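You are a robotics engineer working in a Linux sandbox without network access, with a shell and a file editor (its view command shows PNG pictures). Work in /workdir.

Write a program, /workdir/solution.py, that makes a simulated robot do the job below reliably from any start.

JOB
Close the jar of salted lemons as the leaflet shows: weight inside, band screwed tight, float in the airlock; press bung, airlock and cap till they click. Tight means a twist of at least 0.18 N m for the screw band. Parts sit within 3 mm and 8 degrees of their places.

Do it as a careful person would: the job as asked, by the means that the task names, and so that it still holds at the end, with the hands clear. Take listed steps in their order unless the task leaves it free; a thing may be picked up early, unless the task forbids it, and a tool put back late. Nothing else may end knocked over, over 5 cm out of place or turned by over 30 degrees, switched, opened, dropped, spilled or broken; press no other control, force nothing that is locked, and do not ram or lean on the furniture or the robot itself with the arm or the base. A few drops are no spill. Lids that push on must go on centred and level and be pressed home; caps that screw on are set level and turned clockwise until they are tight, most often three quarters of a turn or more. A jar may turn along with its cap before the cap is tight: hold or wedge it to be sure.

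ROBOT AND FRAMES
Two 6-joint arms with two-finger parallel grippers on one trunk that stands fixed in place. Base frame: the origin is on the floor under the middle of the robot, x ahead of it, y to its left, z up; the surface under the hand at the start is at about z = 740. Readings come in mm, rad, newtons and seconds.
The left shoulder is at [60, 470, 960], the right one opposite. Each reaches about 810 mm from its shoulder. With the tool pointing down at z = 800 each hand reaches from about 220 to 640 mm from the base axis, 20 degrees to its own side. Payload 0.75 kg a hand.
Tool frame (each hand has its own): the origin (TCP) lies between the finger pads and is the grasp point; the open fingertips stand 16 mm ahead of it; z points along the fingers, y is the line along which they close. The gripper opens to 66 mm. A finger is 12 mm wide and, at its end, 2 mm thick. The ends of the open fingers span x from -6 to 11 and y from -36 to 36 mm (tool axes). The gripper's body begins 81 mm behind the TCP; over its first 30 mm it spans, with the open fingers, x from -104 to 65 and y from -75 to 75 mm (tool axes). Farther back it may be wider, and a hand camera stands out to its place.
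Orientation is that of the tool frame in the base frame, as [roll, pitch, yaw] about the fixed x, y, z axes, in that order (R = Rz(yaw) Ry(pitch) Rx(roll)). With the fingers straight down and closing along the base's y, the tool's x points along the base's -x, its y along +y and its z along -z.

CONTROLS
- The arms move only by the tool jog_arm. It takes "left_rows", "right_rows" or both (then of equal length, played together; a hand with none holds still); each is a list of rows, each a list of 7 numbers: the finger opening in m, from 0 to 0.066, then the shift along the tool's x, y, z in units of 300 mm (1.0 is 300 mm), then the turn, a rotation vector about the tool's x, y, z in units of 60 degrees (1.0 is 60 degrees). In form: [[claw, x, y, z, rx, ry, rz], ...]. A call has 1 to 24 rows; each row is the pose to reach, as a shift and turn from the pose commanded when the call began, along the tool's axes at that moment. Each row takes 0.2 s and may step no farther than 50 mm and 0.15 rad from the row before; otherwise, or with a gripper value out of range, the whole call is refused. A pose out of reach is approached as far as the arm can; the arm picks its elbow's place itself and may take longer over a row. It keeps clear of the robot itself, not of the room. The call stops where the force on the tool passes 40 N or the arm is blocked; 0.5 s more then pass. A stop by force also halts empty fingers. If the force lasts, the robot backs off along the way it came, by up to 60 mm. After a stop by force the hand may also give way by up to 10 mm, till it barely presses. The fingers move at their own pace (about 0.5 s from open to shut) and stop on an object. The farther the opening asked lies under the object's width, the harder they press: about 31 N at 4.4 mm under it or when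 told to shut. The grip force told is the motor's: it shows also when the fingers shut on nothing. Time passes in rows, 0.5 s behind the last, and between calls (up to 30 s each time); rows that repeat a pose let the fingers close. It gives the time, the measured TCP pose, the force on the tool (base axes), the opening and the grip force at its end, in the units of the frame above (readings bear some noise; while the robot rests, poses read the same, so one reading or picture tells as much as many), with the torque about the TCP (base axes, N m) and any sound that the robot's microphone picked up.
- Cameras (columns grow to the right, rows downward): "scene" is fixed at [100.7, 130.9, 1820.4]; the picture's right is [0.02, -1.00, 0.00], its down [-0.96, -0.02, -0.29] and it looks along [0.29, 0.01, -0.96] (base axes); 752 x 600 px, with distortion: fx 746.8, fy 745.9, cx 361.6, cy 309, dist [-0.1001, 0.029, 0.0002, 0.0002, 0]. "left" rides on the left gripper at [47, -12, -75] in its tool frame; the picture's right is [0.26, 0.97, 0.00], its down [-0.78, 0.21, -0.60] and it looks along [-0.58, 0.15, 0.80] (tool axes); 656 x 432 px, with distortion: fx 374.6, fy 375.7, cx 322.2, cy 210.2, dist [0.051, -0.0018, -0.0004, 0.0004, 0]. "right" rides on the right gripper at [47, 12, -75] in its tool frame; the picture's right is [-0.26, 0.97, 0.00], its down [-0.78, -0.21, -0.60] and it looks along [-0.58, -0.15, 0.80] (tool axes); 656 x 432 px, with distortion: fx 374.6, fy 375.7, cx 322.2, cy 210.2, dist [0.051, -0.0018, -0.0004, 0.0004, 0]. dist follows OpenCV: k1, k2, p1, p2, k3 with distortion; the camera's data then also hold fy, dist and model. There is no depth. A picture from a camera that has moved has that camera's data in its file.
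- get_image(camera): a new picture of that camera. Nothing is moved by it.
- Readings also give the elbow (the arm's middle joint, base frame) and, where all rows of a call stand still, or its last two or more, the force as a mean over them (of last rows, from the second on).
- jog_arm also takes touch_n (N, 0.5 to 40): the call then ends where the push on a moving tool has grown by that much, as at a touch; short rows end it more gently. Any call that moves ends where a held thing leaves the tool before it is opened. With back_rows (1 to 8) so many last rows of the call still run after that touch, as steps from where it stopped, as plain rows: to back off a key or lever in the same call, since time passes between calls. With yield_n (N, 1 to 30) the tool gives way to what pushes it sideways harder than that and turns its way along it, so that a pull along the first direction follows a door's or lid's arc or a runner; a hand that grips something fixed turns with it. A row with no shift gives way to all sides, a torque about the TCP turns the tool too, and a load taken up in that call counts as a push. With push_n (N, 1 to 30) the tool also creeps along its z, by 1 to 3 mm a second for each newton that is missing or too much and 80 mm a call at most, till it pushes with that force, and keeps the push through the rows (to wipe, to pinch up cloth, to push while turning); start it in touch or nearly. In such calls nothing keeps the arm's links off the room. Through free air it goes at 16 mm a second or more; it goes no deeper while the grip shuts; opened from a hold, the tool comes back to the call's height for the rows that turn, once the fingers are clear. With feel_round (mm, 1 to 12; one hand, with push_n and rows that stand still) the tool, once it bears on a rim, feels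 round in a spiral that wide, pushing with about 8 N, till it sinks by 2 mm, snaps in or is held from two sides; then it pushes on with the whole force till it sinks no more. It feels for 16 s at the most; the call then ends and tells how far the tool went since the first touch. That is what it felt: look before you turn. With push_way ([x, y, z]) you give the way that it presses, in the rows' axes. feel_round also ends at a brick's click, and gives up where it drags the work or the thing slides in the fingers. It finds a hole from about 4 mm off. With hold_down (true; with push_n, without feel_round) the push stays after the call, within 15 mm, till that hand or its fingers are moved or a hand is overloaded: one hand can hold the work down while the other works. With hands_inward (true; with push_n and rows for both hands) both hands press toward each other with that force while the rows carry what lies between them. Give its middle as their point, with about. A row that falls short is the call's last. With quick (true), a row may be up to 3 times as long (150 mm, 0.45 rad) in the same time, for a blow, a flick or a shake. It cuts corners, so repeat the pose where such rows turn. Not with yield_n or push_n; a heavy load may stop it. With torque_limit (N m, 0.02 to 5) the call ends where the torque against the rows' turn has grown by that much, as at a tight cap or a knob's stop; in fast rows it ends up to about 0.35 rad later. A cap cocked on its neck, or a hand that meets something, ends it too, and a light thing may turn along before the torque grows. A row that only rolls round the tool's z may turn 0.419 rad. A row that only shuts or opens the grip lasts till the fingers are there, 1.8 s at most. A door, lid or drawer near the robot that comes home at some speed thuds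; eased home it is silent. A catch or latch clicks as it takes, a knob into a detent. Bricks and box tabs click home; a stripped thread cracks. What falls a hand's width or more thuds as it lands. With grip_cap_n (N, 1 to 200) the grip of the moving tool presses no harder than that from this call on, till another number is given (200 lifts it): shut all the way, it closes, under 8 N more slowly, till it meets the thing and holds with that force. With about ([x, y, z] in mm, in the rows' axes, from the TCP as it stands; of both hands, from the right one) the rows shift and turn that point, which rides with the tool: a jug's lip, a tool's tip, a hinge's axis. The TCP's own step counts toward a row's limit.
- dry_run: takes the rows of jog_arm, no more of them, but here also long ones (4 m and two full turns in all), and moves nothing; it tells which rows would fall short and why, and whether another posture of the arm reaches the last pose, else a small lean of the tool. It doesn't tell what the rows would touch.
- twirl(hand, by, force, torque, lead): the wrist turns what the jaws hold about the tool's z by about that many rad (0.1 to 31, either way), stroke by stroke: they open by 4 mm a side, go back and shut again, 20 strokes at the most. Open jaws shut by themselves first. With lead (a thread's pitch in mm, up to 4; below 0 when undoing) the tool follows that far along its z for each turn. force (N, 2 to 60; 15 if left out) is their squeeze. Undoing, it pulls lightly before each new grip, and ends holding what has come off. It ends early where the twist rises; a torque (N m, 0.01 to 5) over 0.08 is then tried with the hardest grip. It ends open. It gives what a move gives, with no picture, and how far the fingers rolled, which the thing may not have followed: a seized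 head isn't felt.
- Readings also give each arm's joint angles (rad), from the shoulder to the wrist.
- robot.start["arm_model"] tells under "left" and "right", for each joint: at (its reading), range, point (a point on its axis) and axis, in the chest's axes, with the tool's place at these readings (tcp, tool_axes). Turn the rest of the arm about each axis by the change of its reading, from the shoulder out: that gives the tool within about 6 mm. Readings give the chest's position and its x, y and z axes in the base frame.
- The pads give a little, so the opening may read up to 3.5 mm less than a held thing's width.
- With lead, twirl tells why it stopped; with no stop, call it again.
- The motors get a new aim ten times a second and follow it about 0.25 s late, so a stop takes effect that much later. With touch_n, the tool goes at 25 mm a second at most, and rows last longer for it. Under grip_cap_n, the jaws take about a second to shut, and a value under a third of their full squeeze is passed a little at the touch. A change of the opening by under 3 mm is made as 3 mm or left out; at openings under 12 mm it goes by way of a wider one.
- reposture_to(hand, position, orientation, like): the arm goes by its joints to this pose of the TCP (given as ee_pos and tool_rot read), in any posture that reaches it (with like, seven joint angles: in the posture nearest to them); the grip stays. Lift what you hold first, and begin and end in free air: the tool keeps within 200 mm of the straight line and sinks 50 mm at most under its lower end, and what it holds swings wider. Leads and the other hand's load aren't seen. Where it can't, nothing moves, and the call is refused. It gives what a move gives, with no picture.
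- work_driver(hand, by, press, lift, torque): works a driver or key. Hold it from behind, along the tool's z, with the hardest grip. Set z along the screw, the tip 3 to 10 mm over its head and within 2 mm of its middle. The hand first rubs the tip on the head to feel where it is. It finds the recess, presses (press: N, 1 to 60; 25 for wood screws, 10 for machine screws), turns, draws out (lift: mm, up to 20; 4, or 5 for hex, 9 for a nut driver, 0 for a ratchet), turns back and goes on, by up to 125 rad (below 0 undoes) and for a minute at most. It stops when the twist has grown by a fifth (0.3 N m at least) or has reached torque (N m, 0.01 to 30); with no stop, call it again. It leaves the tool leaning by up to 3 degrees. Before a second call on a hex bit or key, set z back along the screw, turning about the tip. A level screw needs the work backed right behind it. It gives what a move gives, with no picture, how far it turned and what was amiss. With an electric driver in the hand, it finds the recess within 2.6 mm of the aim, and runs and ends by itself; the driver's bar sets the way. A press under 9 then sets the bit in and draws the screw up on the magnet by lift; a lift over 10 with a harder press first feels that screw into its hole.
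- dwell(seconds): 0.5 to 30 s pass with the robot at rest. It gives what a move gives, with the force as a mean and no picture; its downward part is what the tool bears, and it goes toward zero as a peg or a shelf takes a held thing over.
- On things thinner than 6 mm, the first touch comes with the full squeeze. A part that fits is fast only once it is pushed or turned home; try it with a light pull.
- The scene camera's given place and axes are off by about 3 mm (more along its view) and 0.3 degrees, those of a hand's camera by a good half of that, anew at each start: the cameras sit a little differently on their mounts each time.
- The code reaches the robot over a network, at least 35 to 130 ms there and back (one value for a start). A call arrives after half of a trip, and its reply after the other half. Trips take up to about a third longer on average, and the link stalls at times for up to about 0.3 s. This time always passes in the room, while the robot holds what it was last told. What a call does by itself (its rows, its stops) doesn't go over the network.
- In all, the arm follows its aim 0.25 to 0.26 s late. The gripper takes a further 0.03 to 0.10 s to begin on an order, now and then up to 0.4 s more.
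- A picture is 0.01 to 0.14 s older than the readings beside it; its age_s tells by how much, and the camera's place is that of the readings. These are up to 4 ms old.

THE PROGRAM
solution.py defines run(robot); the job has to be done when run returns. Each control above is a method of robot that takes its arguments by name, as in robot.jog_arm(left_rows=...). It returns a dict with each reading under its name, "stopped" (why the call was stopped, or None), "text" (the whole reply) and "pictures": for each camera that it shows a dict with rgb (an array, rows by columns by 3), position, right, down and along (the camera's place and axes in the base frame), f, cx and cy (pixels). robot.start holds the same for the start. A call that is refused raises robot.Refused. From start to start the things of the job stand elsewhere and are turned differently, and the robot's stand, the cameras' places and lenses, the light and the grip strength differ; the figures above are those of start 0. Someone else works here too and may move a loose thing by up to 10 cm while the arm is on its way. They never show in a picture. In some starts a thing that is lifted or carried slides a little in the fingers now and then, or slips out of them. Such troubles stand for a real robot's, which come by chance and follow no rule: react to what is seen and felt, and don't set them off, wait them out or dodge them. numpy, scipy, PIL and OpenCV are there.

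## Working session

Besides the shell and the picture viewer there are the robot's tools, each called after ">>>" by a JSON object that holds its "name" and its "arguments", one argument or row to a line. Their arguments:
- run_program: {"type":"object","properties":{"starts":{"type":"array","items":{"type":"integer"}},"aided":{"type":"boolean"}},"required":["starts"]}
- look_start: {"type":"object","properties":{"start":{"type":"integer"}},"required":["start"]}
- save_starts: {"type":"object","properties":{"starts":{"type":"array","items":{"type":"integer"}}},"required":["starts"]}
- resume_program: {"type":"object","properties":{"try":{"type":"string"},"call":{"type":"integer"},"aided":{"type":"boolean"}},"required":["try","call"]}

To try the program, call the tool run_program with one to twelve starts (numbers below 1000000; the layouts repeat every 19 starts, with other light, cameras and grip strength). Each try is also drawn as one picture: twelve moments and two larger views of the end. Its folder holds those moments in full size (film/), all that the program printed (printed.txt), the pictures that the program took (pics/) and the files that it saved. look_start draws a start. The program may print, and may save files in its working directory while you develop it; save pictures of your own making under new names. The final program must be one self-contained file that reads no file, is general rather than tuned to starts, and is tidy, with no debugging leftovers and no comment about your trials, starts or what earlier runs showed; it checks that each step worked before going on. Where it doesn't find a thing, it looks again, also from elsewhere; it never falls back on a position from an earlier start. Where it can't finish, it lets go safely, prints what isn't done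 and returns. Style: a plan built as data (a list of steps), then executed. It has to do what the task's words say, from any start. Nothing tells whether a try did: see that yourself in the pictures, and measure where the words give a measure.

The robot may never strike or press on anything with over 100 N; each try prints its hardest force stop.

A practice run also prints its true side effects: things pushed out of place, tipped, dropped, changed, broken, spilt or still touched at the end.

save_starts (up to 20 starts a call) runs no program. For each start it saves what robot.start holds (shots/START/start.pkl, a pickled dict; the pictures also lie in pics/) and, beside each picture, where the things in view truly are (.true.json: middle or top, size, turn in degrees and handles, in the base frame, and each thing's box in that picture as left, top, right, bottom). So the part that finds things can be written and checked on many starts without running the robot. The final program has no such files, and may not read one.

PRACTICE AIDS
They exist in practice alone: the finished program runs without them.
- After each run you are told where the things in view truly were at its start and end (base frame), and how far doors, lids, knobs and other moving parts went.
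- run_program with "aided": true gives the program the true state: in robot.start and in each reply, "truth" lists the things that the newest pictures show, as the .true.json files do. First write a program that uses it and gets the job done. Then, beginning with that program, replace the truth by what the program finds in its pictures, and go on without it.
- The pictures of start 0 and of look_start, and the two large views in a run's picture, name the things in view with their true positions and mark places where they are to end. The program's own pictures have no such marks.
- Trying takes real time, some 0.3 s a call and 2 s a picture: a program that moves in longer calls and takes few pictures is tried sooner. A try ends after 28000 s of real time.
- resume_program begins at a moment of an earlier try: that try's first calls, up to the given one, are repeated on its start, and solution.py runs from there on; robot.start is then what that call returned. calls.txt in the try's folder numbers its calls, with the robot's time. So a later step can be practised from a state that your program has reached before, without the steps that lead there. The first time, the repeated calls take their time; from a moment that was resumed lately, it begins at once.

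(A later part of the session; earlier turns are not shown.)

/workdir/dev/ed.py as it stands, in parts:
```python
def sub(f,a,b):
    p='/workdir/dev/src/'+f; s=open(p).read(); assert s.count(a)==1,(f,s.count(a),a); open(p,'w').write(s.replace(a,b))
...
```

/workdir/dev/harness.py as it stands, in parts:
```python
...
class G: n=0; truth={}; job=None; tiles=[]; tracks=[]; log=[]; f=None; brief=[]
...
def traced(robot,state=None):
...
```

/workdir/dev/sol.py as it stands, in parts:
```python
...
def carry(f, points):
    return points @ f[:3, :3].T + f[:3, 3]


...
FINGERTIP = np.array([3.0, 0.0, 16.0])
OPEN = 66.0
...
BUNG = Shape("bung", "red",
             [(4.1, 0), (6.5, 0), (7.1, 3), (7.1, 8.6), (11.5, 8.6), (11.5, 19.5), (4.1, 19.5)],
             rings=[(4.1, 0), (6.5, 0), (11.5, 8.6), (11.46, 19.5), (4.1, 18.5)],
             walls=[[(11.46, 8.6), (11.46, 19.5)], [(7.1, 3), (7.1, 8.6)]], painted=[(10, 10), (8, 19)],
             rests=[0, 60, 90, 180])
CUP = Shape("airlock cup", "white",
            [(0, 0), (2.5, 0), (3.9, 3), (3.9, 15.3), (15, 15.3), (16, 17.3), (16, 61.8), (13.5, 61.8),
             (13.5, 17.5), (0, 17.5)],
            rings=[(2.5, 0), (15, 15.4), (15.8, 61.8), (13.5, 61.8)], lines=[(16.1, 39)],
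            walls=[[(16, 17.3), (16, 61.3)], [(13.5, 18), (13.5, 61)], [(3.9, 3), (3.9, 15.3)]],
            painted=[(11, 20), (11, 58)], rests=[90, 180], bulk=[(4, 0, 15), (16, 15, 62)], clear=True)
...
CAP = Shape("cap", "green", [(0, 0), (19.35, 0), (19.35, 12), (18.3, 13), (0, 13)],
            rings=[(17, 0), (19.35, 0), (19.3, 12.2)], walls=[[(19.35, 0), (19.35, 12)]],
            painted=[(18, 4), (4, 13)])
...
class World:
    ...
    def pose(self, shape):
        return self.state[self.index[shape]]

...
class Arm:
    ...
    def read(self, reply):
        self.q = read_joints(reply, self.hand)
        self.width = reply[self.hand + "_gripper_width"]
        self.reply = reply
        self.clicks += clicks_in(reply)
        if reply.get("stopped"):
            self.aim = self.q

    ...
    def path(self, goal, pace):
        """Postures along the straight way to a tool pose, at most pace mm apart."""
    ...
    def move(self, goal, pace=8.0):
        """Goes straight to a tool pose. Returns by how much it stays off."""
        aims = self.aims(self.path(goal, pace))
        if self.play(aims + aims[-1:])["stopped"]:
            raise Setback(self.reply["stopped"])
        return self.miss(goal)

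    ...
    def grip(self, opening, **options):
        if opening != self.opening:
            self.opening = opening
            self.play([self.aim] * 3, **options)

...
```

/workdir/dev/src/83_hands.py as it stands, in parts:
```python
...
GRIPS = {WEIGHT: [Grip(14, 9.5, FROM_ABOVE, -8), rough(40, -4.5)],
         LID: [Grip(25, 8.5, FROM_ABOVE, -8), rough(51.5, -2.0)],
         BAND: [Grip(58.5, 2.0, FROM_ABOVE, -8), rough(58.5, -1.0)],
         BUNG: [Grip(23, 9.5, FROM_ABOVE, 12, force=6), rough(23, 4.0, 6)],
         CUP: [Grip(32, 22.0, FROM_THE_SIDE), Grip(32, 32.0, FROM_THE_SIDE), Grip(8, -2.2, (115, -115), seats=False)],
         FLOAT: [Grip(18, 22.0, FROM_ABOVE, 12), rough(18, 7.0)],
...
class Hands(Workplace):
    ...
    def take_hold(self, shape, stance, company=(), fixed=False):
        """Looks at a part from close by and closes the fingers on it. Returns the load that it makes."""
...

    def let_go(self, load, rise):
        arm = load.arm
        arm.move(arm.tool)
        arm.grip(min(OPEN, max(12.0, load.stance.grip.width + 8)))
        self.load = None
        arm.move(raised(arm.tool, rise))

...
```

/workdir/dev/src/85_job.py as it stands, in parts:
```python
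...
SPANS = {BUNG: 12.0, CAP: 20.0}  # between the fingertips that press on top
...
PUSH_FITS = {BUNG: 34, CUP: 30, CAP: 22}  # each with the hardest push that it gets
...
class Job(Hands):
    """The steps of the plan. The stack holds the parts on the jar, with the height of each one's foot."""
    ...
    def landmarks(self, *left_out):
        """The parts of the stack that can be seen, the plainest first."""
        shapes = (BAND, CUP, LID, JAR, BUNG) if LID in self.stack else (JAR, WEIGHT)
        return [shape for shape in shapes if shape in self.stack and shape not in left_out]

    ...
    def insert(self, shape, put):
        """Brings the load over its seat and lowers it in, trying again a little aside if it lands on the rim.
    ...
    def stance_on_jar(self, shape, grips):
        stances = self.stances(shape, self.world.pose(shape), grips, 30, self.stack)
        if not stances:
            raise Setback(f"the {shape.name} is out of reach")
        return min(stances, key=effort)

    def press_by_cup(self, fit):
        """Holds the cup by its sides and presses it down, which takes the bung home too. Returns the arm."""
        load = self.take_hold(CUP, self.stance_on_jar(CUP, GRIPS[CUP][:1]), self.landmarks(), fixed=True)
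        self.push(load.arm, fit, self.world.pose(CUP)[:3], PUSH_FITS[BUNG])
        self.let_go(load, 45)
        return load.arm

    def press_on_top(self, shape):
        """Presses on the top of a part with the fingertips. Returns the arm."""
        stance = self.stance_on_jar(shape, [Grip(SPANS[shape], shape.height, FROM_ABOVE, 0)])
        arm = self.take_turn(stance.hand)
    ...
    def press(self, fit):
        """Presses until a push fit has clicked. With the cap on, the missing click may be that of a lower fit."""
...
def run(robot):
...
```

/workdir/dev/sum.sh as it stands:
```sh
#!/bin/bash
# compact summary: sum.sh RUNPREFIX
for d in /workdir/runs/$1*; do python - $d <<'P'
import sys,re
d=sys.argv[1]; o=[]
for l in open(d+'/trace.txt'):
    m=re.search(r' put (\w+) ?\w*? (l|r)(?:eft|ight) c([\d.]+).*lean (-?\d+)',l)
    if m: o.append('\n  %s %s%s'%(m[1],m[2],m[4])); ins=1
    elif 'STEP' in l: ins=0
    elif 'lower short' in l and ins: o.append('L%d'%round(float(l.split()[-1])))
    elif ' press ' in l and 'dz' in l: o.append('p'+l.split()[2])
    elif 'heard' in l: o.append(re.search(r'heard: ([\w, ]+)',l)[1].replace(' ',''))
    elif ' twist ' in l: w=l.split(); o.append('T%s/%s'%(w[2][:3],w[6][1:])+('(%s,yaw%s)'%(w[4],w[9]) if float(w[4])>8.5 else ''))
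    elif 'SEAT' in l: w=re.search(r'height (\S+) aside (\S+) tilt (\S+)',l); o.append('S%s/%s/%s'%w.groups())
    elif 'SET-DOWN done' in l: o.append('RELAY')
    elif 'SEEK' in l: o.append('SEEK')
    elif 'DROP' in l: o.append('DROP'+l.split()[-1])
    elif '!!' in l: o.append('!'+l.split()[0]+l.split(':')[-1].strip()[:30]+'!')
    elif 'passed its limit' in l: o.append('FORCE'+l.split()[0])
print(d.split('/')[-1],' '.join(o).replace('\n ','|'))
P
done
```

```bash
cd /workdir; sh dev/sum.sh 054 2>&1 | sed 's/.*| airlock/| airlock/' | cut -c1-520; cat dev/harness.py; cat dev/wrapper.py; cat dev/build.py
```

```text
| airlock l-71 L0 L0 p10 p14 snap p18 S143.5/0.4/0.6 RELAY | float l25 L2 S168.0/2.0/0.7 RELAY SEEK | cap l24 L-2 S196.8/1.0/0.3 snap p10 S195.2/0.5/0.9
| airlock l-90 L-5 L0 p10 p14 snap p18 S143.2/0.5/0.1 | float l17 L1 S167.5/2.2/2.5 | cap r32 L-2 S197.3/0.5/0.1 p10 snap,pop p14 p18 p22 S195.4/0.4/1.1 !#462the cap hasn't clicked! p10 p14 p18 snap p22 S194.1/0.1/0.5
| airlock l-59 L-2 L0 p10 p14 snap p18 S143.3/0.3/0.5 | float l20 L-1 S169.3/2.1/1.6 | cap l23 L1 S196.3/1.0/0.8 p10 snap p14 S194.6/0.4/0.9
| airlock r-60 L1 L0 p10 p14 snap p18 S142.8/0.4/0.6 | float r21 L0 S169.0/2.8/0.8 | cap r7 L1 S195.1/0.6/0.9 p10 snap p14 S194.7/0.4/0.9
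| airlock l-80 L1 L2 p10 p14 snap p18 S143.3/0.3/0.3 | float r54 L0 L-1 S167.4/0.5/0.7 | cap l16 L-1 S196.0/0.6/0.2 p10 snap p14 S194.9/0.5/1.3
| airlock l-91 L6 L0 L-1 p10 p14 snap p18 S143.4/0.6/0.6 | float r17 L0 S168.6/0.5/0.8 | cap r0 L-1 S195.0/0.3/0.1 p10 snap p14 S194.0/1.1/0.8
| airlock r-89 L1 L0 p10 p14 snap p18 S143.5/0.4/0.6 | float l33 L1 S166.1/1.1/2.5 | cap r31 L-2 S196.4/0.7/0.6 p10 snap,pop p14 p18 p22 S195.4/0.9/4.2 !#475the cap hasn't clicked! p10 p14 p18 snap p22 S194.4/1.2/0.9
| airlock l-89 L-3 L1 p10 p14 snap p18 S143.1/0.3/0.2 | float l25 L1 S168.3/1.3/2.2 | cap r48 L-4 S194.6/1.0/0.5 p10 snap,pop p14 p18 p22 S195.6/0.7/1.1 !#540the cap hasn't clicked! p10 p14 p18 snap p22 S194.3/0.2/0.5
| airlock l-81 L-4 L-1 p10 p14 snap p18 S143.5/0.8/0.2 | float r30 L-3 S168.5/1.1/1.1 | cap r15 L-2 S196.2/0.2/0.3 p10 snap,pop p14 p18 p22 S196.1/0.7/0.4 !#527the cap hasn't clicked! p10 p14 p18 snap p22 pop thud !#558the cap isn't on the jar! SEEK RELAY !#617the held thing left the tool; ! SEEK | cap r-32 L-2 S195.9/0.3/0.8 p10 p14 p18 p22 S196.3/0.4/0.4 !#692the cap hasn't clicked! p10 p14 p18 snap p22 S195.7/0.4/0.3
| airlock l-89 L0 L0 p10 p14 snap p18 S143.5/0.5/0.2 | float l47 L-4 S169.2/1.6/3.3 | cap r54 L0 S196.1/0.4/0.6 p10 snap,pop p14 p18 p22 S195.8/0.7/1.7 !#568the cap hasn't clicked! p10 p14 p18 snap p22 S194.5/0.4/0.6
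"""dev only: traces a Job, saves its state for resuming, draws overlays"""
import sys, os, pickle, time, glob, traceback, builtins; sys.path.insert(0,'/workdir/dev')
import sol; from sol import *
np.set_printoptions(precision=1,suppress=True,linewidth=200)
NAMES={'jar':'lemon jar','weight':'brown weight','lid':'white jar lid','float':'orange float','band':'screw band','bung':'red bung','airlock cup':'airlock cup','cap':'green airlock cap'}
class G: n=0; truth={}; job=None; tiles=[]; tracks=[]; log=[]; f=None; brief=[]
def log(*a):
    if G.f is None: G.f=open('trace.txt','w')
    print('#%d'%G.n,*a,file=G.f,flush=True)
def both(*a): log('!!',*a); print('#%d'%G.n,*a)
class Proxy:
    def __init__(s,r): s.r=r; s.start=r.start; s.Refused=r.Refused; s.note(r.start)
    def note(s,r):
        for t in r.get('truth') or []:
            old=G.truth.get(t['name']); G.truth[t['name']]=t
            held=G.job and G.job.load and NAMES[G.job.load.shape.name]
            if old and 'centre' in t and t['name']!=held:
                d=np.subtract(t['centre'],old['centre'])
                if np.abs(d).max()>3: log('TRUE-MOVE',t['name'],old['centre'],'->',t['centre'])
    def __getattr__(s,k):
        f=getattr(s.r,k)
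        def g(**kw):
            G.n+=1
            try: r=f(**kw)
            except s.r.Refused as e: G.n-=1; log(k,'REFUSED',e); raise
            s.note(r); G.last=r
            extra=[l for l in r.get('text','').split('\n') if l and not l.startswith(('time_s','left_','right_','chest','truth','left joints','right joints','stopped in','stops so far')) and (k!='get_image' or 'heard' in l)]
            if r.get('stopped') or extra: log('EVENT',k,(r.get('stopped') or '').replace('; the commanded pose is now the measured one',''),[e[:160] for e in extra])
            return r
        return g
def wrap_(cls,name,after=None,before=None):
    f=getattr(cls,name)
    def g(*a,**k):
        if before: before(*a,**k)
        r=f(*a,**k)
        if after: after(r,*a,**k)
        return r
    setattr(cls,name,staticmethod(g) if isinstance(cls.__dict__.get(name),staticmethod) else g)
def on_rec(r,pic,shape,exps,others=()):
    if not G.job or len(G.job.room.blocks)<2: return
    exp,cov=exps[0]
    G.tracks.append(dict(n=G.n,shape=shape.name,exp=exp,cov=cov,exps=exps,squash=shape.squash,others=[(a.name,b) for a,b in others],mount=pic.mount,opening=pic.opening,r=r and tuple(r)))
    R=pic.mount[:3,:3] if pic.mount is not None else np.eye(3)
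    if r: log('  see %s q%.2f sh%.2f d'%(shape.name,r.quality,r.shown),R@(r.pose-exp)[:3],'tilt',np.degrees(R@(r.pose-exp)[3:]),'rng %d'%np.linalg.norm(r.pose[:3]))
    else: log('  see %s NONE'%shape.name)
wrap_(Picture,'recognise',on_rec)
wrap_(Arm,'move',lambda r,arm,goal,*a,**k: log('    move z%.1f off'%(carry(goal,FINGERTIP)[2]-TABLE),r,'F',np.array(arm.reply[arm.hand+'_ft_force'])))
wrap_(Arm,"lower",lambda r,arm,goal: log("    lower short %.1f"%r))
wrap_(Arm,'press',lambda r,arm,goal,f,pt: log('    press %d dz %.1f'%(f,(arm.tool-goal)[2,3]),'F',np.array(arm.reply[arm.hand+'_ft_force'])))
wrap_(Arm,'grip',lambda r,arm,w,**k: w<1 and log('  grip width %.1f'%arm.width))
wrap_(Workplace,'travel',lambda r,job,arm,q: log('  travel %s gap %.0f'%(arm.hand,r),q))
wrap_(Arm,'read',lambda r,arm,rep: G.log.append(dict(n=G.n,hand=arm.hand,aim=getattr(arm,'aim',None),q=arm.q,F=rep[arm.hand+'_ft_force'],M=rep[arm.hand+'_torque'],w=arm.width,stopped=rep.get('stopped'),held=G.job and G.job.load and G.job.load[0].name)))
def show(st): return st and '%s c%.1f w%d lean %d head %d open %d q%s'%(st.hand,st.cost,st.grip.width,round(np.degrees(st.lean)),round(np.degrees(st.heading)),st.opening,st.q)
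def cmp_truth(job):
    log('  est-truth',*['%s%s'%(sh.name[-4:],p[:3]-G.truth[NAMES[sh.name]]['centre']) for sh,p in job.world.parts() if NAMES[sh.name] in G.truth])
INIT=Job.__init__
wrap_(Job,'__init__',lambda r,job,robot: setattr(G,'job',job))
wrap_(Workplace,'survey',lambda r,job: (cmp_truth(job),log('SURVEY',len(job.room.blocks),'blocks; missing',[s.name for s in SHAPES if s not in job.world.placed])))
wrap_(Workplace,'seek',lambda r,job,sh: log('FOUND',sh.name,job.world.pose(sh),G.truth.get(NAMES[sh.name],{}).get('centre')),lambda job,sh: log('SEEK',sh.name))
wrap_(Hands,'take_hold',None,lambda job,sh,st,*a,**k: log(' take',sh.name,show(st)))
wrap_(Hands,'set_down',lambda r,job,*a: log('SET-DOWN done'),lambda job,*a: log('SET-DOWN',job.load.shape.name))
wrap_(Job,'insert',None,lambda job,sh,st: log(' put',sh.name,show(st)))
wrap_(Job,'twist',lambda r,job,arm,p: log(' twist %.2f total %.2f M %.2f fr %.2f'%(r[0],job.turned+r[0],r[1],job.friction),G.truth.get('lemon jar',{}).get('yaw'),G.truth.get('lemon jar',{}).get('centre')))
def on_seat(r,job,arm,sh,lo,hi):
    log('SEAT %s height %.1f aside %.1f tilt %.1f'%(sh.name,*r),G.truth.get(NAMES[sh.name],{}).get('centre'))
wrap_(Job,'check_seat',on_seat)
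for act in ('place','press','screw'):
    wrap_(Job,act,lambda r,job,sh: cmp_truth(job),lambda job,sh,act=act: (save(job),log('STEP',act,sh.name)))
sol.print=both
class Pk(pickle.Pickler):
    def persistent_id(s,o):
        if isinstance(o,Shape): return ('shape',o.name)
        if isinstance(o,Proxy): return ('robot',)
        if isinstance(o,Picture): return ('none',)
        if o is FROM_ABOVE: return ('above',)
def save(job,**extra):
    Pk(open('state_%d.pkl'%G.n,'wb')).dump((job,extra,G.truth))
def load(path,robot):
    class U(pickle.Unpickler):
        def persistent_load(s,p): return robot if p[0]=='robot' else None if p[0]=='none' else FROM_ABOVE if p[0]=='above' else next(a for a in SHAPES if a.name==p[1])
    job,extra,G.truth=U(open(path,'rb')).load(); G.n=int(path.split('_')[-1][:-4]); G.job=job; return job,extra
def finish():
    pickle.dump(G.tracks,open('tracks.pkl','wb')); pickle.dump(G.log,open('log.pkl','wb'))
def traced(robot,state=None):
    robot=Proxy(robot)
    try:
        if state:
            job,_=load(state,robot); robot.start=pickle.load(open('/workdir/shots/0/start.pkl','rb'))
            Job.survey=lambda s: None; Job.__init__=lambda s,r: None; Job.__new__=lambda c,*a: job
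            fresh=object.__new__(Job); INIT(fresh,robot)
            for k,v in fresh.__dict__.items(): job.__dict__.setdefault(k,v)
            for h,a in job.arms.items():
                for k,v in fresh.arms[h].__dict__.items(): a.__dict__.setdefault(k,v)
        sol.run(robot)
    except Exception: both(traceback.format_exc()[-700:])
    finally: finish(); log('END cpu %.0f'%time.process_time())
import sys; sys.path.insert(0,'/workdir/dev')
from harness import traced
def run(robot): traced(robot)
import glob,sys
src=''.join(open(f).read() for f in sorted(glob.glob('/workdir/dev/src/[0-9]*.py'))).rstrip()+'\n'
open('/workdir/dev/sol.py','w').write(src)
if 'final' in sys.argv: open('/workdir/solution.py','w').write(src)
```

```bash
cd /workdir; grep -n "" runs/054_start94/trace.txt | sed -n '/STEP.*cap/,$p' | cut -c1-200 | head -120
```

```text
429:#464 STEP place cap
430:#464  take cap right c0.0 w38 lean 16 head 50 open 54 q[ 0.4  0.5  1.9  0.3  0.4 -0.7]
431:#467   travel right gap 25 [ 0.4  0.5  1.9  0.2  0.5 -0.6]
432:#468     move z25.0 off [-1.3 -0.1 -0.2] F [4.1 0.9 5.1]
433:#469   see cap q0.60 sh1.00 d [-0.4 -0.6  1.8] tilt [ 0.6 -0.  -0.2] rng 116
434:#470     move z20.9 off [-1.  -1.  -0.9] F [-8.8 -4.   4.5]
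435:#471   see cap q0.60 sh1.00 d [0.1 0.1 0.4] tilt [ 0.5 -0.1 -0.1] rng 112
436:#472     move z17.9 off [ 0.7 -0.5  0.4] F [2.5 0.8 4.1]
437:#473     move z7.8 off [-0.9  0.1 -0.3] F [3.9 1.5 5.6]
438:#474     move z3.8 off [-0.3 -0.2 -0.5] F [-9.4 -4.5  4.8]
439:#474     lower short -0.5
440:#475   grip width 37.7
441:#476     move z38.5 off [-0.4 -0.3 -0.7] F [-0.1 -0.9 -9.4]
442:#477   see cap q0.69 sh0.89 d [ 0.4  0.3 -0.3] tilt [ 0.5  0.1 -0.1] rng 97
443:#477  put cap right c0.3 w38 lean 15 head 50 open 54 q[ 0.8  0.6  1.  -0.   1.3 -0. ]
444:#479   travel right gap 30 [ 0.9  0.7  0.8 -0.   1.4  0.1]
445:#480     move z237.8 off [1.  0.1 0.6] F [16.3 22.6  6.4]
446:#481   see band q0.48 sh0.22 d [-1.5  0.2 -0.2] tilt [-0.1  0.3  0. ] rng 203
447:#481   see airlock cup q0.46 sh0.93 d [ 0.4  0.5 -0.7] tilt [-0.4 -0.3  0.1] rng 165
448:#482     move z234.6 off [ 0.2 -0.6  1.2] F [11.  15.4  2. ]
449:#483   see band q0.55 sh0.23 d [-0.3  0.  -0.4] tilt [-0.4  0.3  0.1] rng 201
450:#483   see airlock cup q0.46 sh0.94 d [ 0.3  0.2 -0.2] tilt [-0.2 -0.2  0.1] rng 164
451:#484   travel right gap 27 [ 0.8  0.6  0.8 -0.   1.4 -0. ]
452:#485     move z228.6 off [-0.6  0.7  2.7] F [ 7.   6.4 -1.3]
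453:#486     move z216.6 off [-0.3 -0.4 -0.3] F [17.4 19.2  4.2]
454:#487   see airlock cup q0.58 sh0.41 d [-0.3 -0.6  1. ] tilt [ 0.9 -0.  -0.2] rng 135
455:#487   see cap q0.60 sh0.88 d [0.3 0.4 0.2] tilt [-0.7  0.4  0.2] rng 97
456:#488     move z211.8 off [-0.3 -0.9 -1. ] F [18.4 18.7  3.3]
457:#497     move z203.8 off [-0.   0.6  1.6] F [3.4 2.  5.5]
458:#498     move z202.2 off [ 0.3  0.2 -0.3] F [-5.7 -5.2  0.9]
459:#498     lower short -1.9
460:#499   see cap q0.65 sh0.88 d [-0.1 -0.5  1.4] tilt [-4.  -0.2  1.3] rng 98
461:#500     move z201.9 off [ 0.1 -0.  -0.1] F [-4.7 -5.   3.3]
462:#502     move z231.9 off [ 1.  -0.2 -0.2] F [-14.2 -15.7  -6.3]
463:#504     move z252.5 off [1.1 0.1 0.9] F [-17.5 -17.3  -7.3]
464:#505   travel right gap 25 [ 0.8  0.6  0.9 -0.   1.3 -0. ]
465:#506   see cap q0.58 sh0.86 d [ 0.6 -0.2  0.4] tilt [-0.  -0.3  0. ] rng 122
466:#506 SEAT cap height 196.2 aside 0.2 tilt 0.3 [460.0, -51.0, 944.0]
467:#506   est-truth jar[-2.6 -1.   0.1] ight[-3.5 -1.6  1.3] lid[-3.4 -1.8 -0.7] band[-2.8 -1.2 -0.7] bung[-3.4 -2.  -1. ]  cup[-3.6 -1.7 -0.6] loat[-2.5 -1.  -1.2] cap[-2.6 -0.8 -1.4]
468:#506 STEP press cap
469:#507     move z252.3 off [-0.9 -0.5 -0.2] F [-14.8 -16.7  -7.3]
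470:#508   travel right gap 40 [ 0.8  0.4  1.3 -0.   1.2 -0. ]
471:#509     move z232.9 off [-0.5 -0.6  0.2] F [1.8 2.  5.7]
472:#510   see band q0.63 sh0.73 d [ 0.3  0.2 -1.5] tilt [-0.6 -0.2  0.2] rng 211
473:#510   see airlock cup q0.53 sh0.36 d [ 0.1 -0.1  0. ] tilt [ 1.1  0.1 -0.3] rng 178
474:#510   see bung q0.49 sh0.22 d [-0.3  0.2 -0.2] tilt [-0.1 -0.   0. ] rng 198
475:#511     move z229.7 off [-0.2 -0.3 -0.6] F [2.5 2.5 6. ]
476:#512   see band q0.62 sh0.73 d [ 0.5  0.  -0.7] tilt [-0.6 -0.1  0.2] rng 208
477:#512   see airlock cup q0.49 sh0.37 d [ 0.  -0.2  0.3] tilt [ 1.1  0.1 -0.3] rng 176
478:#512   see bung q0.49 sh0.21 d [-0.2  0.2 -0.2] tilt [-0.1 -0.   0. ] rng 195
479:#513   travel right gap 31 [ 0.8  0.6  0.8 -0.   1.4 -0. ]
480:#515     move z225.4 off [0.7 0.5 1.1] F [20.  20.4  4.6]
481:#516     move z214.4 off [0.1 0.8 3.4] F [15.2 15.5  4.1]
482:#517     move z214.4 off [ 0.2  0.6 -0.8] F [4.2 5.1 5.2]
483:#518     move z209.4 off [ 2.4 -1.4  1. ] F [16.1 17.2  3.9]
484:#519     press 10 dz -0.3 F [-2.2 -2.5  5.9]
485:#520 EVENT jog_arm  ['heard: snap, pop']
486:#520     press 14 dz -1.4 F [ 2.4  2.1 10.4]
487:#521     press 18 dz -0.2 F [ 4.8  4.5 17.4]
488:#522     press 22 dz -0.3 F [ 4.   2.4 21.4]
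489:#523 TRUE-MOVE green airlock cap [458.0, -54.0, 943.0] -> [461.0, -50.0, 944.0]
490:#523     move z233.0 off [-0.4  1.  -4.3] F [-13.7 -14.6  -5.8]
491:#525     move z248.9 off [-0.2 -0.3  1. ] F [-15.9 -17.9  -7.6]
492:#526   travel right gap 25 [ 0.8  0.7  0.9 -0.   1.4 -0. ]
493:#527   see cap q0.60 sh0.93 d [-0.2 -0.   0.8] tilt [ 0.3 -0.2 -0.1] rng 121
494:#527 SEAT cap height 196.1 aside 0.7 tilt 0.4 [461.0, -50.0, 944.0]
495:#527 !! press the cap: the cap hasn't clicked
496:#528     move z299.8 off [ 0.2 -0.1  1.2] F [14.4 15.9  5.1]
497:#528 STEP press cap
498:#528  take airlock cup right c0.3 w32 lean -60 head 290 open 48 q[0.5 0.7 1.2 1.1 1.2 1.3]
499:#531   travel right gap 25 [0.5 0.7 1.2 1.1 1.3 1.4]
500:#532     move z217.2 off [-0.7 -0.4 -0.4] F [3.4 0.5 4.2]
501:#533   see band q0.61 sh0.69 d [-0.7  1.1 -1.1] tilt [0.  0.2 0.1] rng 176
502:#533   see jar q0.72 sh0.30 d [0.4 0.  0.6] tilt [-0.6  0.3 -1. ] rng 238
503:#534     move z213.3 off [ 0.1 -0.3 -0.2] F [ 1.3 -0.2  3.2]
504:#535   see band q0.64 sh0.68 d [ 0.  -0.1 -0.3] tilt [0.2 0.1 0.3] rng 172
505:#535   see jar q0.71 sh0.31 d [ 0.2 -0.2  0.4] tilt [-0.4  0.5 -0.8] rng 234
506:#536     move z210.3 off [-0.1 -0.5 -0.6] F [0.8 0.2 4.7]
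507:#537     move z176.0 off [-1.1  0.1  0.1] F [-8.2 -3.1  2.5]
508:#538     move z172.0 off [-1.2  0.3 -0.4] F [-14.7  -8.6   2.4]
509:#538     lower short -0.4
510:#539   grip width 30.3
511:#540     press 10 dz -0.2 F [-4.8 -3.   9.5]
512:#541     press 14 dz -0.1 F [ 3.1  2.8 13.5]
513:#542     press 18 dz 0.0 F [ 6.5  3.8 17. ]
514:#543 EVENT jog_arm  ['heard: snap']
515:#543     press 22 dz -1.0 F [ 5.9  3.7 22.3]
516:#544     move z170.1 off [-0.2 -0.   0.2] F [-1.2 -0.8  8.3]
517:#546 TRUE-MOVE orange float [460.0, -51.0, 926.0] -> [460.0, -50.0, 942.0]
518:#546 TRUE-MOVE red bung [461.0, -50.0, 890.0] -> [470.0, -45.0, 907.0]
519:#546 TRUE-MOVE airlock cup [461.0, -50.0, 915.0] -> [464.0, -48.0, 932.0]
520:#546 TRUE-MOVE green airlock cap [461.0, -50.0, 943.0] -> [458.0, -50.0, 959.0]
521:#546 EVENT jog_arm  ['heard: pop']
522:#546     move z209.9 off [-0.9 -0.2 -1.2] F [ 0.3  0.9 -7.8]
523:#547 TRUE-MOVE orange float [460.0, -50.0, 942.0] -> [437.0, -58.0, 922.0]
524:#547 TRUE-MOVE red bung [470.0, -45.0, 907.0] -> [463.0, -48.0, 900.0]
525:#547 TRUE-MOVE airlock cup [464.0, -48.0, 932.0] -> [445.0, -55.0, 917.0]
526:#547 TRUE-MOVE green airlock cap [458.0, -50.0, 959.0] -> [426.0, -62.0, 935.0]
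527:#548 TRUE-MOVE orange float [437.0, -58.0, 922.0] -> [369.0, -104.0, 756.0]
528:#548 TRUE-MOVE red bung [463.0, -48.0, 900.0] -> [333.0, -105.0, 755.0]
529:#548 TRUE-MOVE airlock cup [445.0, -55.0, 917.0] -> [358.0, -104.0, 757.0]
530:#548 TRUE-MOVE green airlock cap [426.0, -62.0, 935.0] -> [386.0, -103.0, 759.0]
531:#548 EVENT jog_arm  ['heard: thud']
532:#548     move z248.6 off [-0.2  0.  -1.6] F [ 0.4  1.  -6.4]
533:#550   travel right gap 32 [0.4 0.6 1.3 1.  1.4 1.4]
534:#551   see band q0.65 sh0.73 d [ 0.1  0.4 -1.2] tilt [ 0.3 -0.   0.5] rng 210
535:#551   see airlock cup NONE
536:#551   see jar q0.63 sh0.44 d [0.2 0.3 1. ] tilt [-0.8 -0.1 -1.3] rng 271
537:#551   see cap NONE
538:#553   travel right gap 25 [0.4 1.  0.6 1.  1.6 1.6]
539:#554   see band q0.69 sh0.68 d [-0.8  1.2 -0.5] tilt [ 0.4 -0.4  0.7] rng 233
540:#554   see airlock cup NONE
541:#554   see jar q0.62 sh0.49 d [ 0.2 -0.  -0.7] tilt [ 0.4 -0.1  0.6] rng 287
542:#554   see bung NONE
543:#554   see cap NONE
544:#555     move z257.3 off [ 0.3  0.  -0.8] F [-23.1  -9.1  -3.5]
545:#557   travel right gap 25 [0.5 0.9 0.6 1.  1.4 1.7]
546:#558   see band q0.60 sh0.69 d [ 1.3 -0.2  0.1] tilt [ 0.1 -0.   0.2] rng 202
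547:#558   see jar q0.69 sh0.39 d [ 0.2 -0.5  0.3] tilt [-0.6  0.7 -1. ] rng 264
548:#558   see cap NONE
```

```bash
cd /workdir; cp -r dev/src dev/old/src_v6; cat dev/resume.sh; cat dev/ed.py; for d in runs/05[1-4]_*; do n=$(grep -m1 "STEP press cap" $d/trace.txt | cut -d' ' -f1); [ -n "$n" ] && echo $d $n $(grep -A22 -m1 "STEP press cap" $d/trace.txt | grep -E "travel|heard|press " | tail -n +3 | sed 's/#[0-9]* *//; s/EVENT jog_arm//; s/gap [0-9]*//' | tr -s ' ' | tr '\n' ' ' | cut -c1-230); done
```

```text
#!/bin/bash
# resume.sh RUN N  -> solution.py resumes from that state
printf "import sys; sys.path.insert(0,'/workdir/dev')\nfrom harness import traced\ndef run(robot): traced(robot,'/workdir/runs/$1/state_$2.pkl')\n" > /workdir/solution.py
def sub(f,a,b):
    p='/workdir/dev/src/'+f; s=open(p).read(); assert s.count(a)==1,(f,s.count(a),a); open(p,'w').write(s.replace(a,b))
def between(f,a,b,new):
    p='/workdir/dev/src/'+f; s=open(p).read(); i=s.index(a); k=s.index(b,i); open(p,'w').write(s[:i]+new+s[k:])
runs/051_start70 #417 travel right [ 0.8 0.3 1.4 0. 1.5 -0.1] press 10 dz -0.3 F [3.3 4. 9.9] ['heard: snap'] press 14 dz -0.9 F [ 7.1 7.4 16.7] travel right [ 0.8 0.1 1.7 0. 1.4 -0. ]
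runs/051_start71 #404 travel left [0.8 0.6 0.9 0. 1.5 0.1] press 10 dz -0.3 F [-4.5 4.2 5.2] ['heard: snap, pop'] press 14 dz -1.2 F [-4.7 3. 6.8] press 18 dz -0.2 F [-1.9 2.7 13.8] press 22 dz 0.1 F [ 4.7 -4.8 22.1] press 26 dz -0.2 F [ 1.9 -2.1 24.8
runs/051_start72 #556 travel right [ 1.1 0.5 1.1 -0. 1.6 0.1] press 10 dz -1.0 F [3.1 3.6 7.9] ['heard: snap'] press 14 dz -0.9 F [-1.1 -2.1 9.5] travel right [ 1.1 0.3 1.4 -0. 1.4 0.1]
runs/051_start73 #423 travel left [0.9 0.5 1.2 0. 1.4 0. ] travel left [ 0.9 0.6 1. 0. 1.4 -0. ] press 10 dz -0.3 F [-8.7 11.8 2. ] ['heard: snap, pop'] press 14 dz -1.3 F [ 8.2 -9.6 15.7] press 18 dz -0.2 F [ 2.2 -2.6 16.7] press 22 dz -0.1 F [ 2.6 -
runs/051_start76 #438 travel left [0.9 0.4 1.2 0. 1.5 0. ] press 10 dz -0.7 F [ 2.8 -2.4 8.4] ['heard: snap'] press 14 dz -1.3 F [-2.5 3.5 7.8] travel left [0.9 0.2 1.5 0. 1.4 0. ]
runs/051_start78 #472 travel left [ 0.6 0.3 1.4 -0.1 1.5 -0. ] press 10 dz 0.1 F [ 6.2 -4.2 10.7] ['heard: snap'] press 14 dz -1.0 F [ 6.9 -5.2 14.3] travel left [ 0.7 0.2 1.5 -0.1 1.4 0. ]
runs/052_start80 #1471 travel left [ 0.9 0.4 1.2 -0. 1.5 -0.1] press 10 dz 0.1 F [-0.6 0.9 7.6] ['heard: snap'] press 14 dz -1.2 F [ 4.4 -4.1 12.9] travel left [ 0.9 0.2 1.5 -0. 1.4 -0.1]
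runs/052_start82 #683 travel left [ 0.8 0.5 1.1 -0. 1.4 0. ] ['heard: snap'] press 10 dz -1.0 F [ 9.8 -8. 13.1] travel left [ 0.8 0.4 1.2 -0. 1.4 0.1]
runs/053_start80 #567 travel left [ 0.8 0.2 1.5 -0. 1.4 -0.1] travel left [ 0.8 0.4 1.2 -0. 1.5 -0.1] press 10 dz -0.1 F [ 5.4 -6.1 11.6] ['heard: snap'] press 14 dz -1.0 F [-0.6 1.3 9.9] travel left [ 0.8 0.2 1.5 -0. 1.4 -0.1]
runs/053_start81 #638 travel right [0.8 0.5 1.1 0. 1.3 0.1] press 10 dz -0.2 F [1.4 1.3 9.8] ['heard: snap, pop'] press 14 dz -1.1 F [-2.5 -2.4 10.2] press 18 dz 0.1 F [ 6.5 6.9 19.4] press 22 dz 0.0 F [-8.6 -7.6 17.4] travel right [0.8 0.5 1.1 0. 1.3
runs/053_start83 #854 travel right [ 0.8 0.7 0.8 -0. 1.2 0.1] press 10 dz -0.6 F [4.4 5.3 8.3] ['heard: snap, pop'] press 14 dz -0.8 F [ 4.9 4.1 13. ] press 18 dz -0.1 F [ 2.5 2.8 16.7] press 22 dz 0.1 F [-2.6 -2.9 19.5]
runs/053_start85 #531 travel right [ 0.9 0.3 1.3 -0. 1.5 0. ] press 10 dz -0.1 F [ 4.8 5.7 11.7] ['heard: snap'] press 14 dz -1.1 F [ 2.3 1.8 13.1] travel right [ 0.9 0.1 1.6 -0. 1.4 0. ]
runs/054_start86 #539 travel left [ 0.6 0.6 1. 0. 1.2 -0.1] ['heard: snap'] press 10 dz -1.0 F [-3.8 3.1 5.1] travel left [ 0.6 0.6 1. 0. 1.2 -0.1]
runs/054_start87 #442 travel left [1. 0.3 1.4 0. 1.2 0.1] travel left [0.9 0.5 1.1 0. 1.3 0.1] press 10 dz -1.0 F [ 3.8 -7.3 9.7] ['heard: snap, pop'] press 14 dz -1.3 F [ 1.6 -1.4 12.5] press 18 dz 0.2 F [-1.2 2.5 16. ] press 22 dz -0.4 F [ 8.3 -12.4
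runs/054_start88 #466 travel left [ 0.8 0.6 1. -0.1 1.6 0. ] press 10 dz -0.1 F [ 6.6 -6.4 10.7] ['heard: snap'] press 14 dz -1.0 F [ 0.4 0.9 10.1] travel left [ 0.8 0.4 1.2 -0.1 1.5 0.1]
runs/054_start89 #430 travel right [ 0.8 0.3 1.4 0. 1.5 -0.1] press 10 dz -0.3 F [ 4. 4.3 10.1] ['heard: snap'] press 14 dz -0.9 F [3.8 4.7 9.4] travel right [ 0.8 0.1 1.7 0. 1.4 -0. ]
runs/054_start90 #428 travel left [0.8 0.6 0.9 0. 1.5 0.1] press 10 dz -0.2 F [-8.4 8.3 2.4] ['heard: snap'] press 14 dz -1.3 F [ 8.6 -9.1 14.6] travel left [0.8 0.5 1.1 0. 1.4 0.1]
runs/054_start91 #420 travel right [ 1.1 0.5 1.1 -0. 1.6 0.1] press 10 dz -0.4 F [ 4.1 8.6 11.5] ['heard: snap'] press 14 dz -0.6 F [-0.4 0.8 10.5] travel right [ 1.1 0.3 1.4 -0. 1.4 0.1]
runs/054_start92 #454 travel left [0.9 0.5 1.2 0. 1.4 0. ] travel left [ 0.9 0.6 1. 0. 1.4 -0. ] press 10 dz -0.5 F [-4.5 5.9 4. ] ['heard: snap, pop'] press 14 dz -1.2 F [ 4.4 -4.4 13.6] press 18 dz -0.3 F [ 5. -5.7 19.4] press 22 dz -0.2 F [ 4.4 -5.
runs/054_start93 #518 travel left [0.7 0.4 1.3 0. 1. 0. ] travel left [0.7 0.6 0.9 0. 1.2 0. ] press 10 dz -0.4 F [ 0.2 -0.8 8. ] ['heard: snap, pop'] press 14 dz -1.0 F [-1.4 1.4 10.3] press 18 dz -0.1 F [-6.7 5.1 12.2] press 22 dz -0.0 F [-3.8 3. 19
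runs/054_start94 #506 travel right [ 0.8 0.6 0.8 -0. 1.4 -0. ] press 10 dz -0.3 F [-2.2 -2.5 5.9] ['heard: snap, pop'] press 14 dz -1.4 F [ 2.4 2.1 10.4] press 18 dz -0.2 F [ 4.8 4.5 17.4] press 22 dz -0.3 F [ 4. 2.4 21.4]
runs/054_start96 #548 travel left [ 0.8 0.5 1.2 -0.1 0.7 1.5] travel left [ 0.8 0.6 1. -0.1 0.8 0.1] press 10 dz -0.9 F [ 5.9 -7. 10.3] ['heard: snap, pop'] press 14 dz -0.7 F [ 3.2 -1.5 13.1] press 18 dz 0.0 F [-4.3 3.3 15.9] press 22 dz 0.2 F [ 13.2
```

```bash
cd /workdir/dev; python - <<'E'
from ed import *
sub('83_hands.py','''    def let_go(self, load, rise):
        arm = load.arm
        arm.move(arm.tool)
        arm.grip(min(OPEN, max(12.0, load.stance.grip.width + 8)))
''','''    def let_go(self, load, rise, spare=8.0):
        arm = load.arm
        arm.move(arm.tool)
        arm.grip(min(OPEN, load.stance.grip.width + spare))
''')
sub('85_job.py','''        """Holds the cup by its sides and presses it down, which takes the bung home too. Returns the arm."""
        load = self.take_hold(CUP, self.stance_on_jar(CUP, GRIPS[CUP][:1]), self.landmarks(), fixed=True)
        self.push(load.arm, fit, self.world.pose(CUP)[:3], PUSH_FITS[BUNG])
        self.let_go(load, 45)
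''','''        """Holds the cup by its sides and presses it down, which takes the bung home too. Returns the arm.

        The fingers come and go wide open, to clear the cap.
        """
        stance = self.stance_on_jar(CUP, GRIPS[CUP][:1])._replace(opening=OPEN)
        load = self.take_hold(CUP, stance, self.landmarks(), fixed=True)
        self.push(load.arm, fit, self.world.pose(CUP)[:3], PUSH_FITS[BUNG])
        self.let_go(load, 45, OPEN)
''')
E
python build.py
cat > poptest.py <<'E'
"""dev only: variants of the cap press"""
import sys; sys.path.insert(0,'/workdir/dev')
import harness; from harness import *
class Stop(BaseException): pass
def go(robot,run,n,variant):
    def push(job,arm,fit,point,most):
        t0=arm.tool
        def rep(f):
            d=carry(arm.tool,FINGERTIP)-carry(t0,FINGERTIP); c=G.truth.get('green airlock cap',{}).get('centre')
            print(f,d,arm.reply['text'].partition('heard:')[2].split('\n')[0])
        if variant=='hard':
            arm.press(arm.tool,20,point); rep(20)
        elif variant=='fine':
            for f in np.arange(6,20,1.0):
                arm.press(arm.tool,f,point); rep(f)
                if 'snap' in arm.reply['text']: break
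        elif variant=='creep':
            r=arm.robot.jog_arm(**{arm.hand+'_rows':[[arm.opening/1000,0,0,0,0,0,0]]*12},push_n=12); arm.read(r); rep('creep')
        else:
            for f in (10,14,18):
                arm.press(arm.tool,f,point); rep(f)
                if 'snap' in arm.reply['text']: break
        raise Stop
    Job.push=push
    if variant=='shut': SPANS[CAP]=0.0
    if variant=='wide': SPANS[CAP]=29.0
    try: traced(robot,'/workdir/runs/%s/state_%d.pkl'%(run,n))
    except Stop: pass
E
cat > pop.sh <<'E'
printf "import sys; sys.path.insert(0,'/workdir/dev')\nfrom poptest import go\ndef run(robot): go(robot,'$1',$2,'$3')\n" > /workdir/solution.py
E
sh pop.sh 054_start87 442 hard
```

```text
(no output)
```

>>> {"name": "resume_program", "arguments": {
  "try": "runs/054_start87",
  "call": 442,
  "aided": true
}}

```text
start 87: the program ran to its end; ended at 559 s after 13 calls; force stops 0; side effects: fj airlock is still touched; picture: runs/055_start87/film.png
truly, at the start (base frame, mm): lemon jar middle [382.0, 23.0, 807.0], turned -13.0 degrees; brown weight middle [422.0, 133.0, 751.0], turned 141.0 degrees; white jar lid middle [440.0, -108.0, 750.0], turned -113.0 degrees; orange float middle [330.0, 185.0, 756.0], turned -87.0 degrees; screw band middle [514.0, -255.0, 749.0], turned -79.0 degrees; red bung middle [393.0, 271.0, 750.0], turned -102.0 degrees; airlock cup middle [577.0, 307.0, 756.0], turned -85.0 degrees; green airlock cap middle [502.0, -16.0, 746.0], turned -87.0 degrees; airlock drainer middle [480.0, 280.0, 754.0], turned -90.0 degrees; leaflet middle [649.0, 47.0, 873.0], turned -89.0 degrees
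truly, at the end (base frame, mm): lemon jar middle [386.0, 25.0, 807.0], turned -37.0 degrees; white jar lid middle [385.0, 25.0, 879.0], turned 135.0 degrees; orange float middle [384.0, 26.0, 926.0], turned -119.0 degrees; screw band middle [386.0, 25.0, 872.0], turned 167.0 degrees; red bung middle [385.0, 25.0, 890.0], turned -122.0 degrees; airlock cup middle [385.0, 25.0, 915.0], turned 170.0 degrees; green airlock cap middle [386.0, 26.0, 944.0], turned -117.0 degrees; leaflet middle [649.0, 47.0, 873.0], turned -89.0 degrees; airlock drainer middle [480.0, 280.0, 754.0], turned -90.0 degrees; green pizza box lid flap middle [280.0, -695.0, 741.0], turned to 0.0 degrees (shut 90.0, open 0.0)
truly, parts that move: green pizza box lid flap turns from 90 (shut) to 0 (open) degrees: 0 at the start, 0 to 0 on the way, 0 at the end
20 [0.2 0.  0.1]
```

```bash
cd /workdir; cat runs/055_start87/trace.txt | cut -c1-170; grep -A22 -m1 "STEP press cap" runs/054_start87/trace.txt | cut -c1-170; tail -5 runs/055_start87/calls.txt | cut -c1-400
```

```text
#443     move z304.1 off [0.3 0.6 1. ] F [-11.8 -16.3  -8.4]
#443 STEP press cap
#443  take airlock cup left c0.2 w32 lean -60 head 200 open 66 q[ 1.3  0.8  1.2 -1.   1.4 -1.2]
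#444   travel right gap 60 [ 0.1 -0.5  2.1  0.   1.6 -0.2]
#446   travel left gap 25 [ 1.3  0.7  1.1 -1.   1.5 -1.3]
#447     move z217.4 off [ 0.2  0.3 -1.6] F [-0.8 -2.3  5.2]
#448   see band q0.59 sh0.67 d [-0.3 -0.   0.3] tilt [ 0.2 -0.3  0.3] rng 178
#448   see jar q0.66 sh0.32 d [0.4 0.2 1. ] tilt [-0.8 -0.5 -1.3] rng 240
#449     move z213.4 off [ 1.  -0.6 -1. ] F [-1.6  3.4  3.4]
#450   see band q0.59 sh0.67 d [-0.  -0.1 -0.1] tilt [ 0.2 -0.2  0.4] rng 174
#450   see jar q0.65 sh0.32 d [0.2 0.1 0.6] tilt [-0.7 -0.3 -1.2] rng 236
#451     move z210.4 off [ 0.6  0.3 -1.9] F [-1.   4.1  2.8]
#452     move z176.1 off [-0.   0.2  2. ] F [ 0.8 -2.3  4.3]
#453     move z172.1 off [0.  0.2 0.3] F [ 0.5 -2.1  5.4]
#453     lower short 0.3
#454   grip width 30.8
#455     press 20 dz 0.1 F [ 1.2 -3.3 19.9]
#455 END cpu 1
#442 STEP press cap
#443     move z254.1 off [ 0.3 -0.6 -0.3] F [ 0.2  1.3 -7.7]
#444   travel right gap 42 [ 0.1 -0.5  2.1  0.   1.6 -0.2]
#445   travel left gap 44 [1.  0.3 1.4 0.  1.2 0.1]
#446     move z234.6 off [ 1.7  0.2 -0.2] F [ 0.7 -1.1  5.8]
#447   see band q0.64 sh0.73 d [ 0.5  0.3 -0.3] tilt [-0.4  0.2  0.1] rng 216
#447   see airlock cup q0.38 sh0.37 d [ 0.2  0.1 -0. ] tilt [ 0.6 -0.  -0.2] rng 182
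#447   see bung q0.45 sh0.22 d [-0.3 -0.  -0.1] tilt [-0.1  0.   0. ] rng 202
#448     move z231.5 off [ 0.5 -0.8  0.3] F [ 0.4 -1.5  5. ]
#449   see band q0.64 sh0.72 d [-0.   0.  -0.3] tilt [-0.4  0.1  0.1] rng 213
#449   see airlock cup q0.39 sh0.37 d [-0.  -0.   0.1] tilt [ 0.7 -0.1 -0.2] rng 179
#449   see bung q0.49 sh0.20 d [-0.3 -0.2 -0.2] tilt [-0.2  0.   0. ] rng 199
#450   travel left gap 31 [0.9 0.5 1.1 0.  1.3 0.1]
#452     move z226.6 off [ 0.7 -0.   0.7] F [-1.2  1.7  3.6]
#453     move z215.6 off [ 0.1  0.8 -1.9] F [ 3.7 -4.7  5.4]
#454     move z210.6 off [ 0.9 -0.2  0.5] F [ 2.5 -2.6  5.7]
#455     press 10 dz -1.0 F [ 3.8 -7.3  9.7]
#456 EVENT jog_arm  ['heard: snap, pop']
#456     press 14 dz -1.3 F [ 1.6 -1.4 12.5]
#457     press 18 dz 0.2 F [-1.2  2.5 16. ]
#458     press 22 dz -0.4 F [  8.3 -12.4  25.4]
#459     move z233.6 off [ 0.3 -0.3 -0.1] F [ 1.3 -0.8 -6.2]
#461   travel left gap 26 [ 0.9  0.5  1.1 -0.   1.3  0.1]
451 552.6 s jog_arm
452 554.4 s jog_arm
453 555.6 s jog_arm
454 557.0 s jog_arm
455 558.9 s jog_arm
```

```bash
cd /workdir/dev; sed -i "s/    Job.push=push/    Job.push=push; Job.recover=lambda s: None; Job.press=lambda s,fit: s.press_on_top(CAP)/" poptest.py; sh pop.sh 054_start87 442 hard
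```

```text
(no output)
```

>>> {"name": "resume_program", "arguments": {
  "try": "runs/054_start87",
  "call": 442
}}

```text
start 87: the program ran to its end; ended at 558 s after 13 calls; force stops 0; side effects: fj cap is still touched; picture: runs/056_start87/film.png
truly, at the start (base frame, mm): lemon jar middle [382.0, 23.0, 807.0], turned -13.0 degrees; brown weight middle [422.0, 133.0, 751.0], turned 141.0 degrees; white jar lid middle [440.0, -108.0, 750.0], turned -113.0 degrees; orange float middle [330.0, 185.0, 756.0], turned -87.0 degrees; screw band middle [514.0, -255.0, 749.0], turned -79.0 degrees; red bung middle [393.0, 271.0, 750.0], turned -102.0 degrees; airlock cup middle [577.0, 307.0, 756.0], turned -85.0 degrees; green airlock cap middle [502.0, -16.0, 746.0], turned -87.0 degrees; airlock drainer middle [480.0, 280.0, 754.0], turned -90.0 degrees; leaflet middle [649.0, 47.0, 873.0], turned -89.0 degrees
truly, at the end (base frame, mm): lemon jar middle [386.0, 25.0, 807.0], turned -37.0 degrees; brown weight middle [385.0, 26.0, 855.0], turned -73.0 degrees; white jar lid middle [385.0, 25.0, 879.0], turned 136.0 degrees; orange float middle [383.0, 26.0, 926.0], turned -119.0 degrees; screw band middle [386.0, 25.0, 872.0], turned 167.0 degrees; red bung middle [385.0, 26.0, 890.0], turned -122.0 degrees; airlock cup middle [385.0, 26.0, 915.0], turned 170.0 degrees; green airlock cap middle [384.0, 27.0, 943.0], turned -117.0 degrees; leaflet middle [649.0, 47.0, 873.0], turned -89.0 degrees; airlock drainer middle [480.0, 280.0, 754.0], turned -90.0 degrees; green pizza box lid flap middle [280.0, -695.0, 741.0], turned to 0.0 degrees (shut 90.0, open 0.0)
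truly, parts that move: green pizza box lid flap turns from 90 (shut) to 0 (open) degrees: 0 at the start, 0 to 0 on the way, 0 at the end
20 [-1.3  1.2 -1.8]  snap, pop
```

```bash
cd /workdir/dev; sh pop.sh 054_start87 442 fine
```

```text
(no output)
```

>>> {"name": "resume_program", "arguments": {
  "try": "runs/054_start87",
  "call": 442
}}

```text
start 87: the program ran to its end; ended at 570 s after 19 calls; force stops 0; side effects: fj cap is still touched; picture: runs/057_start87/film.png
truly, at the start (base frame, mm): lemon jar middle [382.0, 23.0, 807.0], turned -13.0 degrees; brown weight middle [422.0, 133.0, 751.0], turned 141.0 degrees; white jar lid middle [440.0, -108.0, 750.0], turned -113.0 degrees; orange float middle [330.0, 185.0, 756.0], turned -87.0 degrees; screw band middle [514.0, -255.0, 749.0], turned -79.0 degrees; red bung middle [393.0, 271.0, 750.0], turned -102.0 degrees; airlock cup middle [577.0, 307.0, 756.0], turned -85.0 degrees; green airlock cap middle [502.0, -16.0, 746.0], turned -87.0 degrees; airlock drainer middle [480.0, 280.0, 754.0], turned -90.0 degrees; leaflet middle [649.0, 47.0, 873.0], turned -89.0 degrees
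truly, at the end (base frame, mm): lemon jar middle [386.0, 25.0, 807.0], turned -37.0 degrees; white jar lid middle [385.0, 25.0, 879.0], turned 136.0 degrees; orange float middle [383.0, 26.0, 926.0], turned -119.0 degrees; screw band middle [386.0, 25.0, 872.0], turned 167.0 degrees; red bung middle [385.0, 26.0, 890.0], turned -122.0 degrees; airlock cup middle [384.0, 26.0, 915.0], turned 170.0 degrees; green airlock cap middle [384.0, 27.0, 943.0], turned -117.0 degrees; leaflet middle [649.0, 47.0, 873.0], turned -89.0 degrees; airlock drainer middle [480.0, 280.0, 754.0], turned -90.0 degrees; green pizza box lid flap middle [280.0, -695.0, 741.0], turned to 0.0 degrees (shut 90.0, open 0.0)
truly, parts that move: green pizza box lid flap turns from 90 (shut) to 0 (open) degrees: 0 at the start, 0 to 0 on the way, 0 at the end
6.0 [ 0.1 -0.2 -0.2] 
7.0 [-0.3  0.3 -0.4] 
8.0 [-0.3  0.3 -0.3] 
9.0 [-1.   1.  -0.7] 
10.0 [-1.1  0.9 -0.9] 
11.0 [-1.1  0.7 -1. ] 
12.0 [-1.6  1.6 -1.6]  snap, pop
```

```bash
cd /workdir/dev; sh pop.sh 054_start87 442 shut
```

```text
(no output)
```

>>> {"name": "resume_program", "arguments": {
  "try": "runs/054_start87",
  "call": 442
}}

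```text
start 87: the program ran to its end; ended at 560 s after 14 calls; force stops 0; side effects: fj cap is still touched; picture: runs/058_start87/film.png
truly, at the start (base frame, mm): lemon jar middle [382.0, 23.0, 807.0], turned -13.0 degrees; brown weight middle [422.0, 133.0, 751.0], turned 141.0 degrees; white jar lid middle [440.0, -108.0, 750.0], turned -113.0 degrees; orange float middle [330.0, 185.0, 756.0], turned -87.0 degrees; screw band middle [514.0, -255.0, 749.0], turned -79.0 degrees; red bung middle [393.0, 271.0, 750.0], turned -102.0 degrees; airlock cup middle [577.0, 307.0, 756.0], turned -85.0 degrees; green airlock cap middle [502.0, -16.0, 746.0], turned -87.0 degrees; airlock drainer middle [480.0, 280.0, 754.0], turned -90.0 degrees; leaflet middle [649.0, 47.0, 873.0], turned -89.0 degrees
truly, at the end (base frame, mm): lemon jar middle [386.0, 25.0, 807.0], turned -37.0 degrees; brown weight middle [385.0, 26.0, 855.0], turned -73.0 degrees; white jar lid middle [385.0, 25.0, 879.0], turned 136.0 degrees; orange float middle [384.0, 26.0, 926.0], turned -119.0 degrees; screw band middle [386.0, 25.0, 872.0], turned 167.0 degrees; red bung middle [385.0, 25.0, 889.0], turned -122.0 degrees; airlock cup middle [385.0, 26.0, 915.0], turned 170.0 degrees; green airlock cap middle [385.0, 26.0, 943.0], turned -117.0 degrees; leaflet middle [649.0, 47.0, 873.0], turned -89.0 degrees; airlock drainer middle [480.0, 280.0, 754.0], turned -90.0 degrees; green pizza box lid flap middle [280.0, -695.0, 741.0], turned to 0.0 degrees (shut 90.0, open 0.0)
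truly, parts that move: green pizza box lid flap turns from 90 (shut) to 0 (open) degrees: 0 at the start, 0 to 0 on the way, 0 at the end
10 [-0.2  0.2 -1.6] 
14 [-1.   1.1 -2.7]  snap, pop
```

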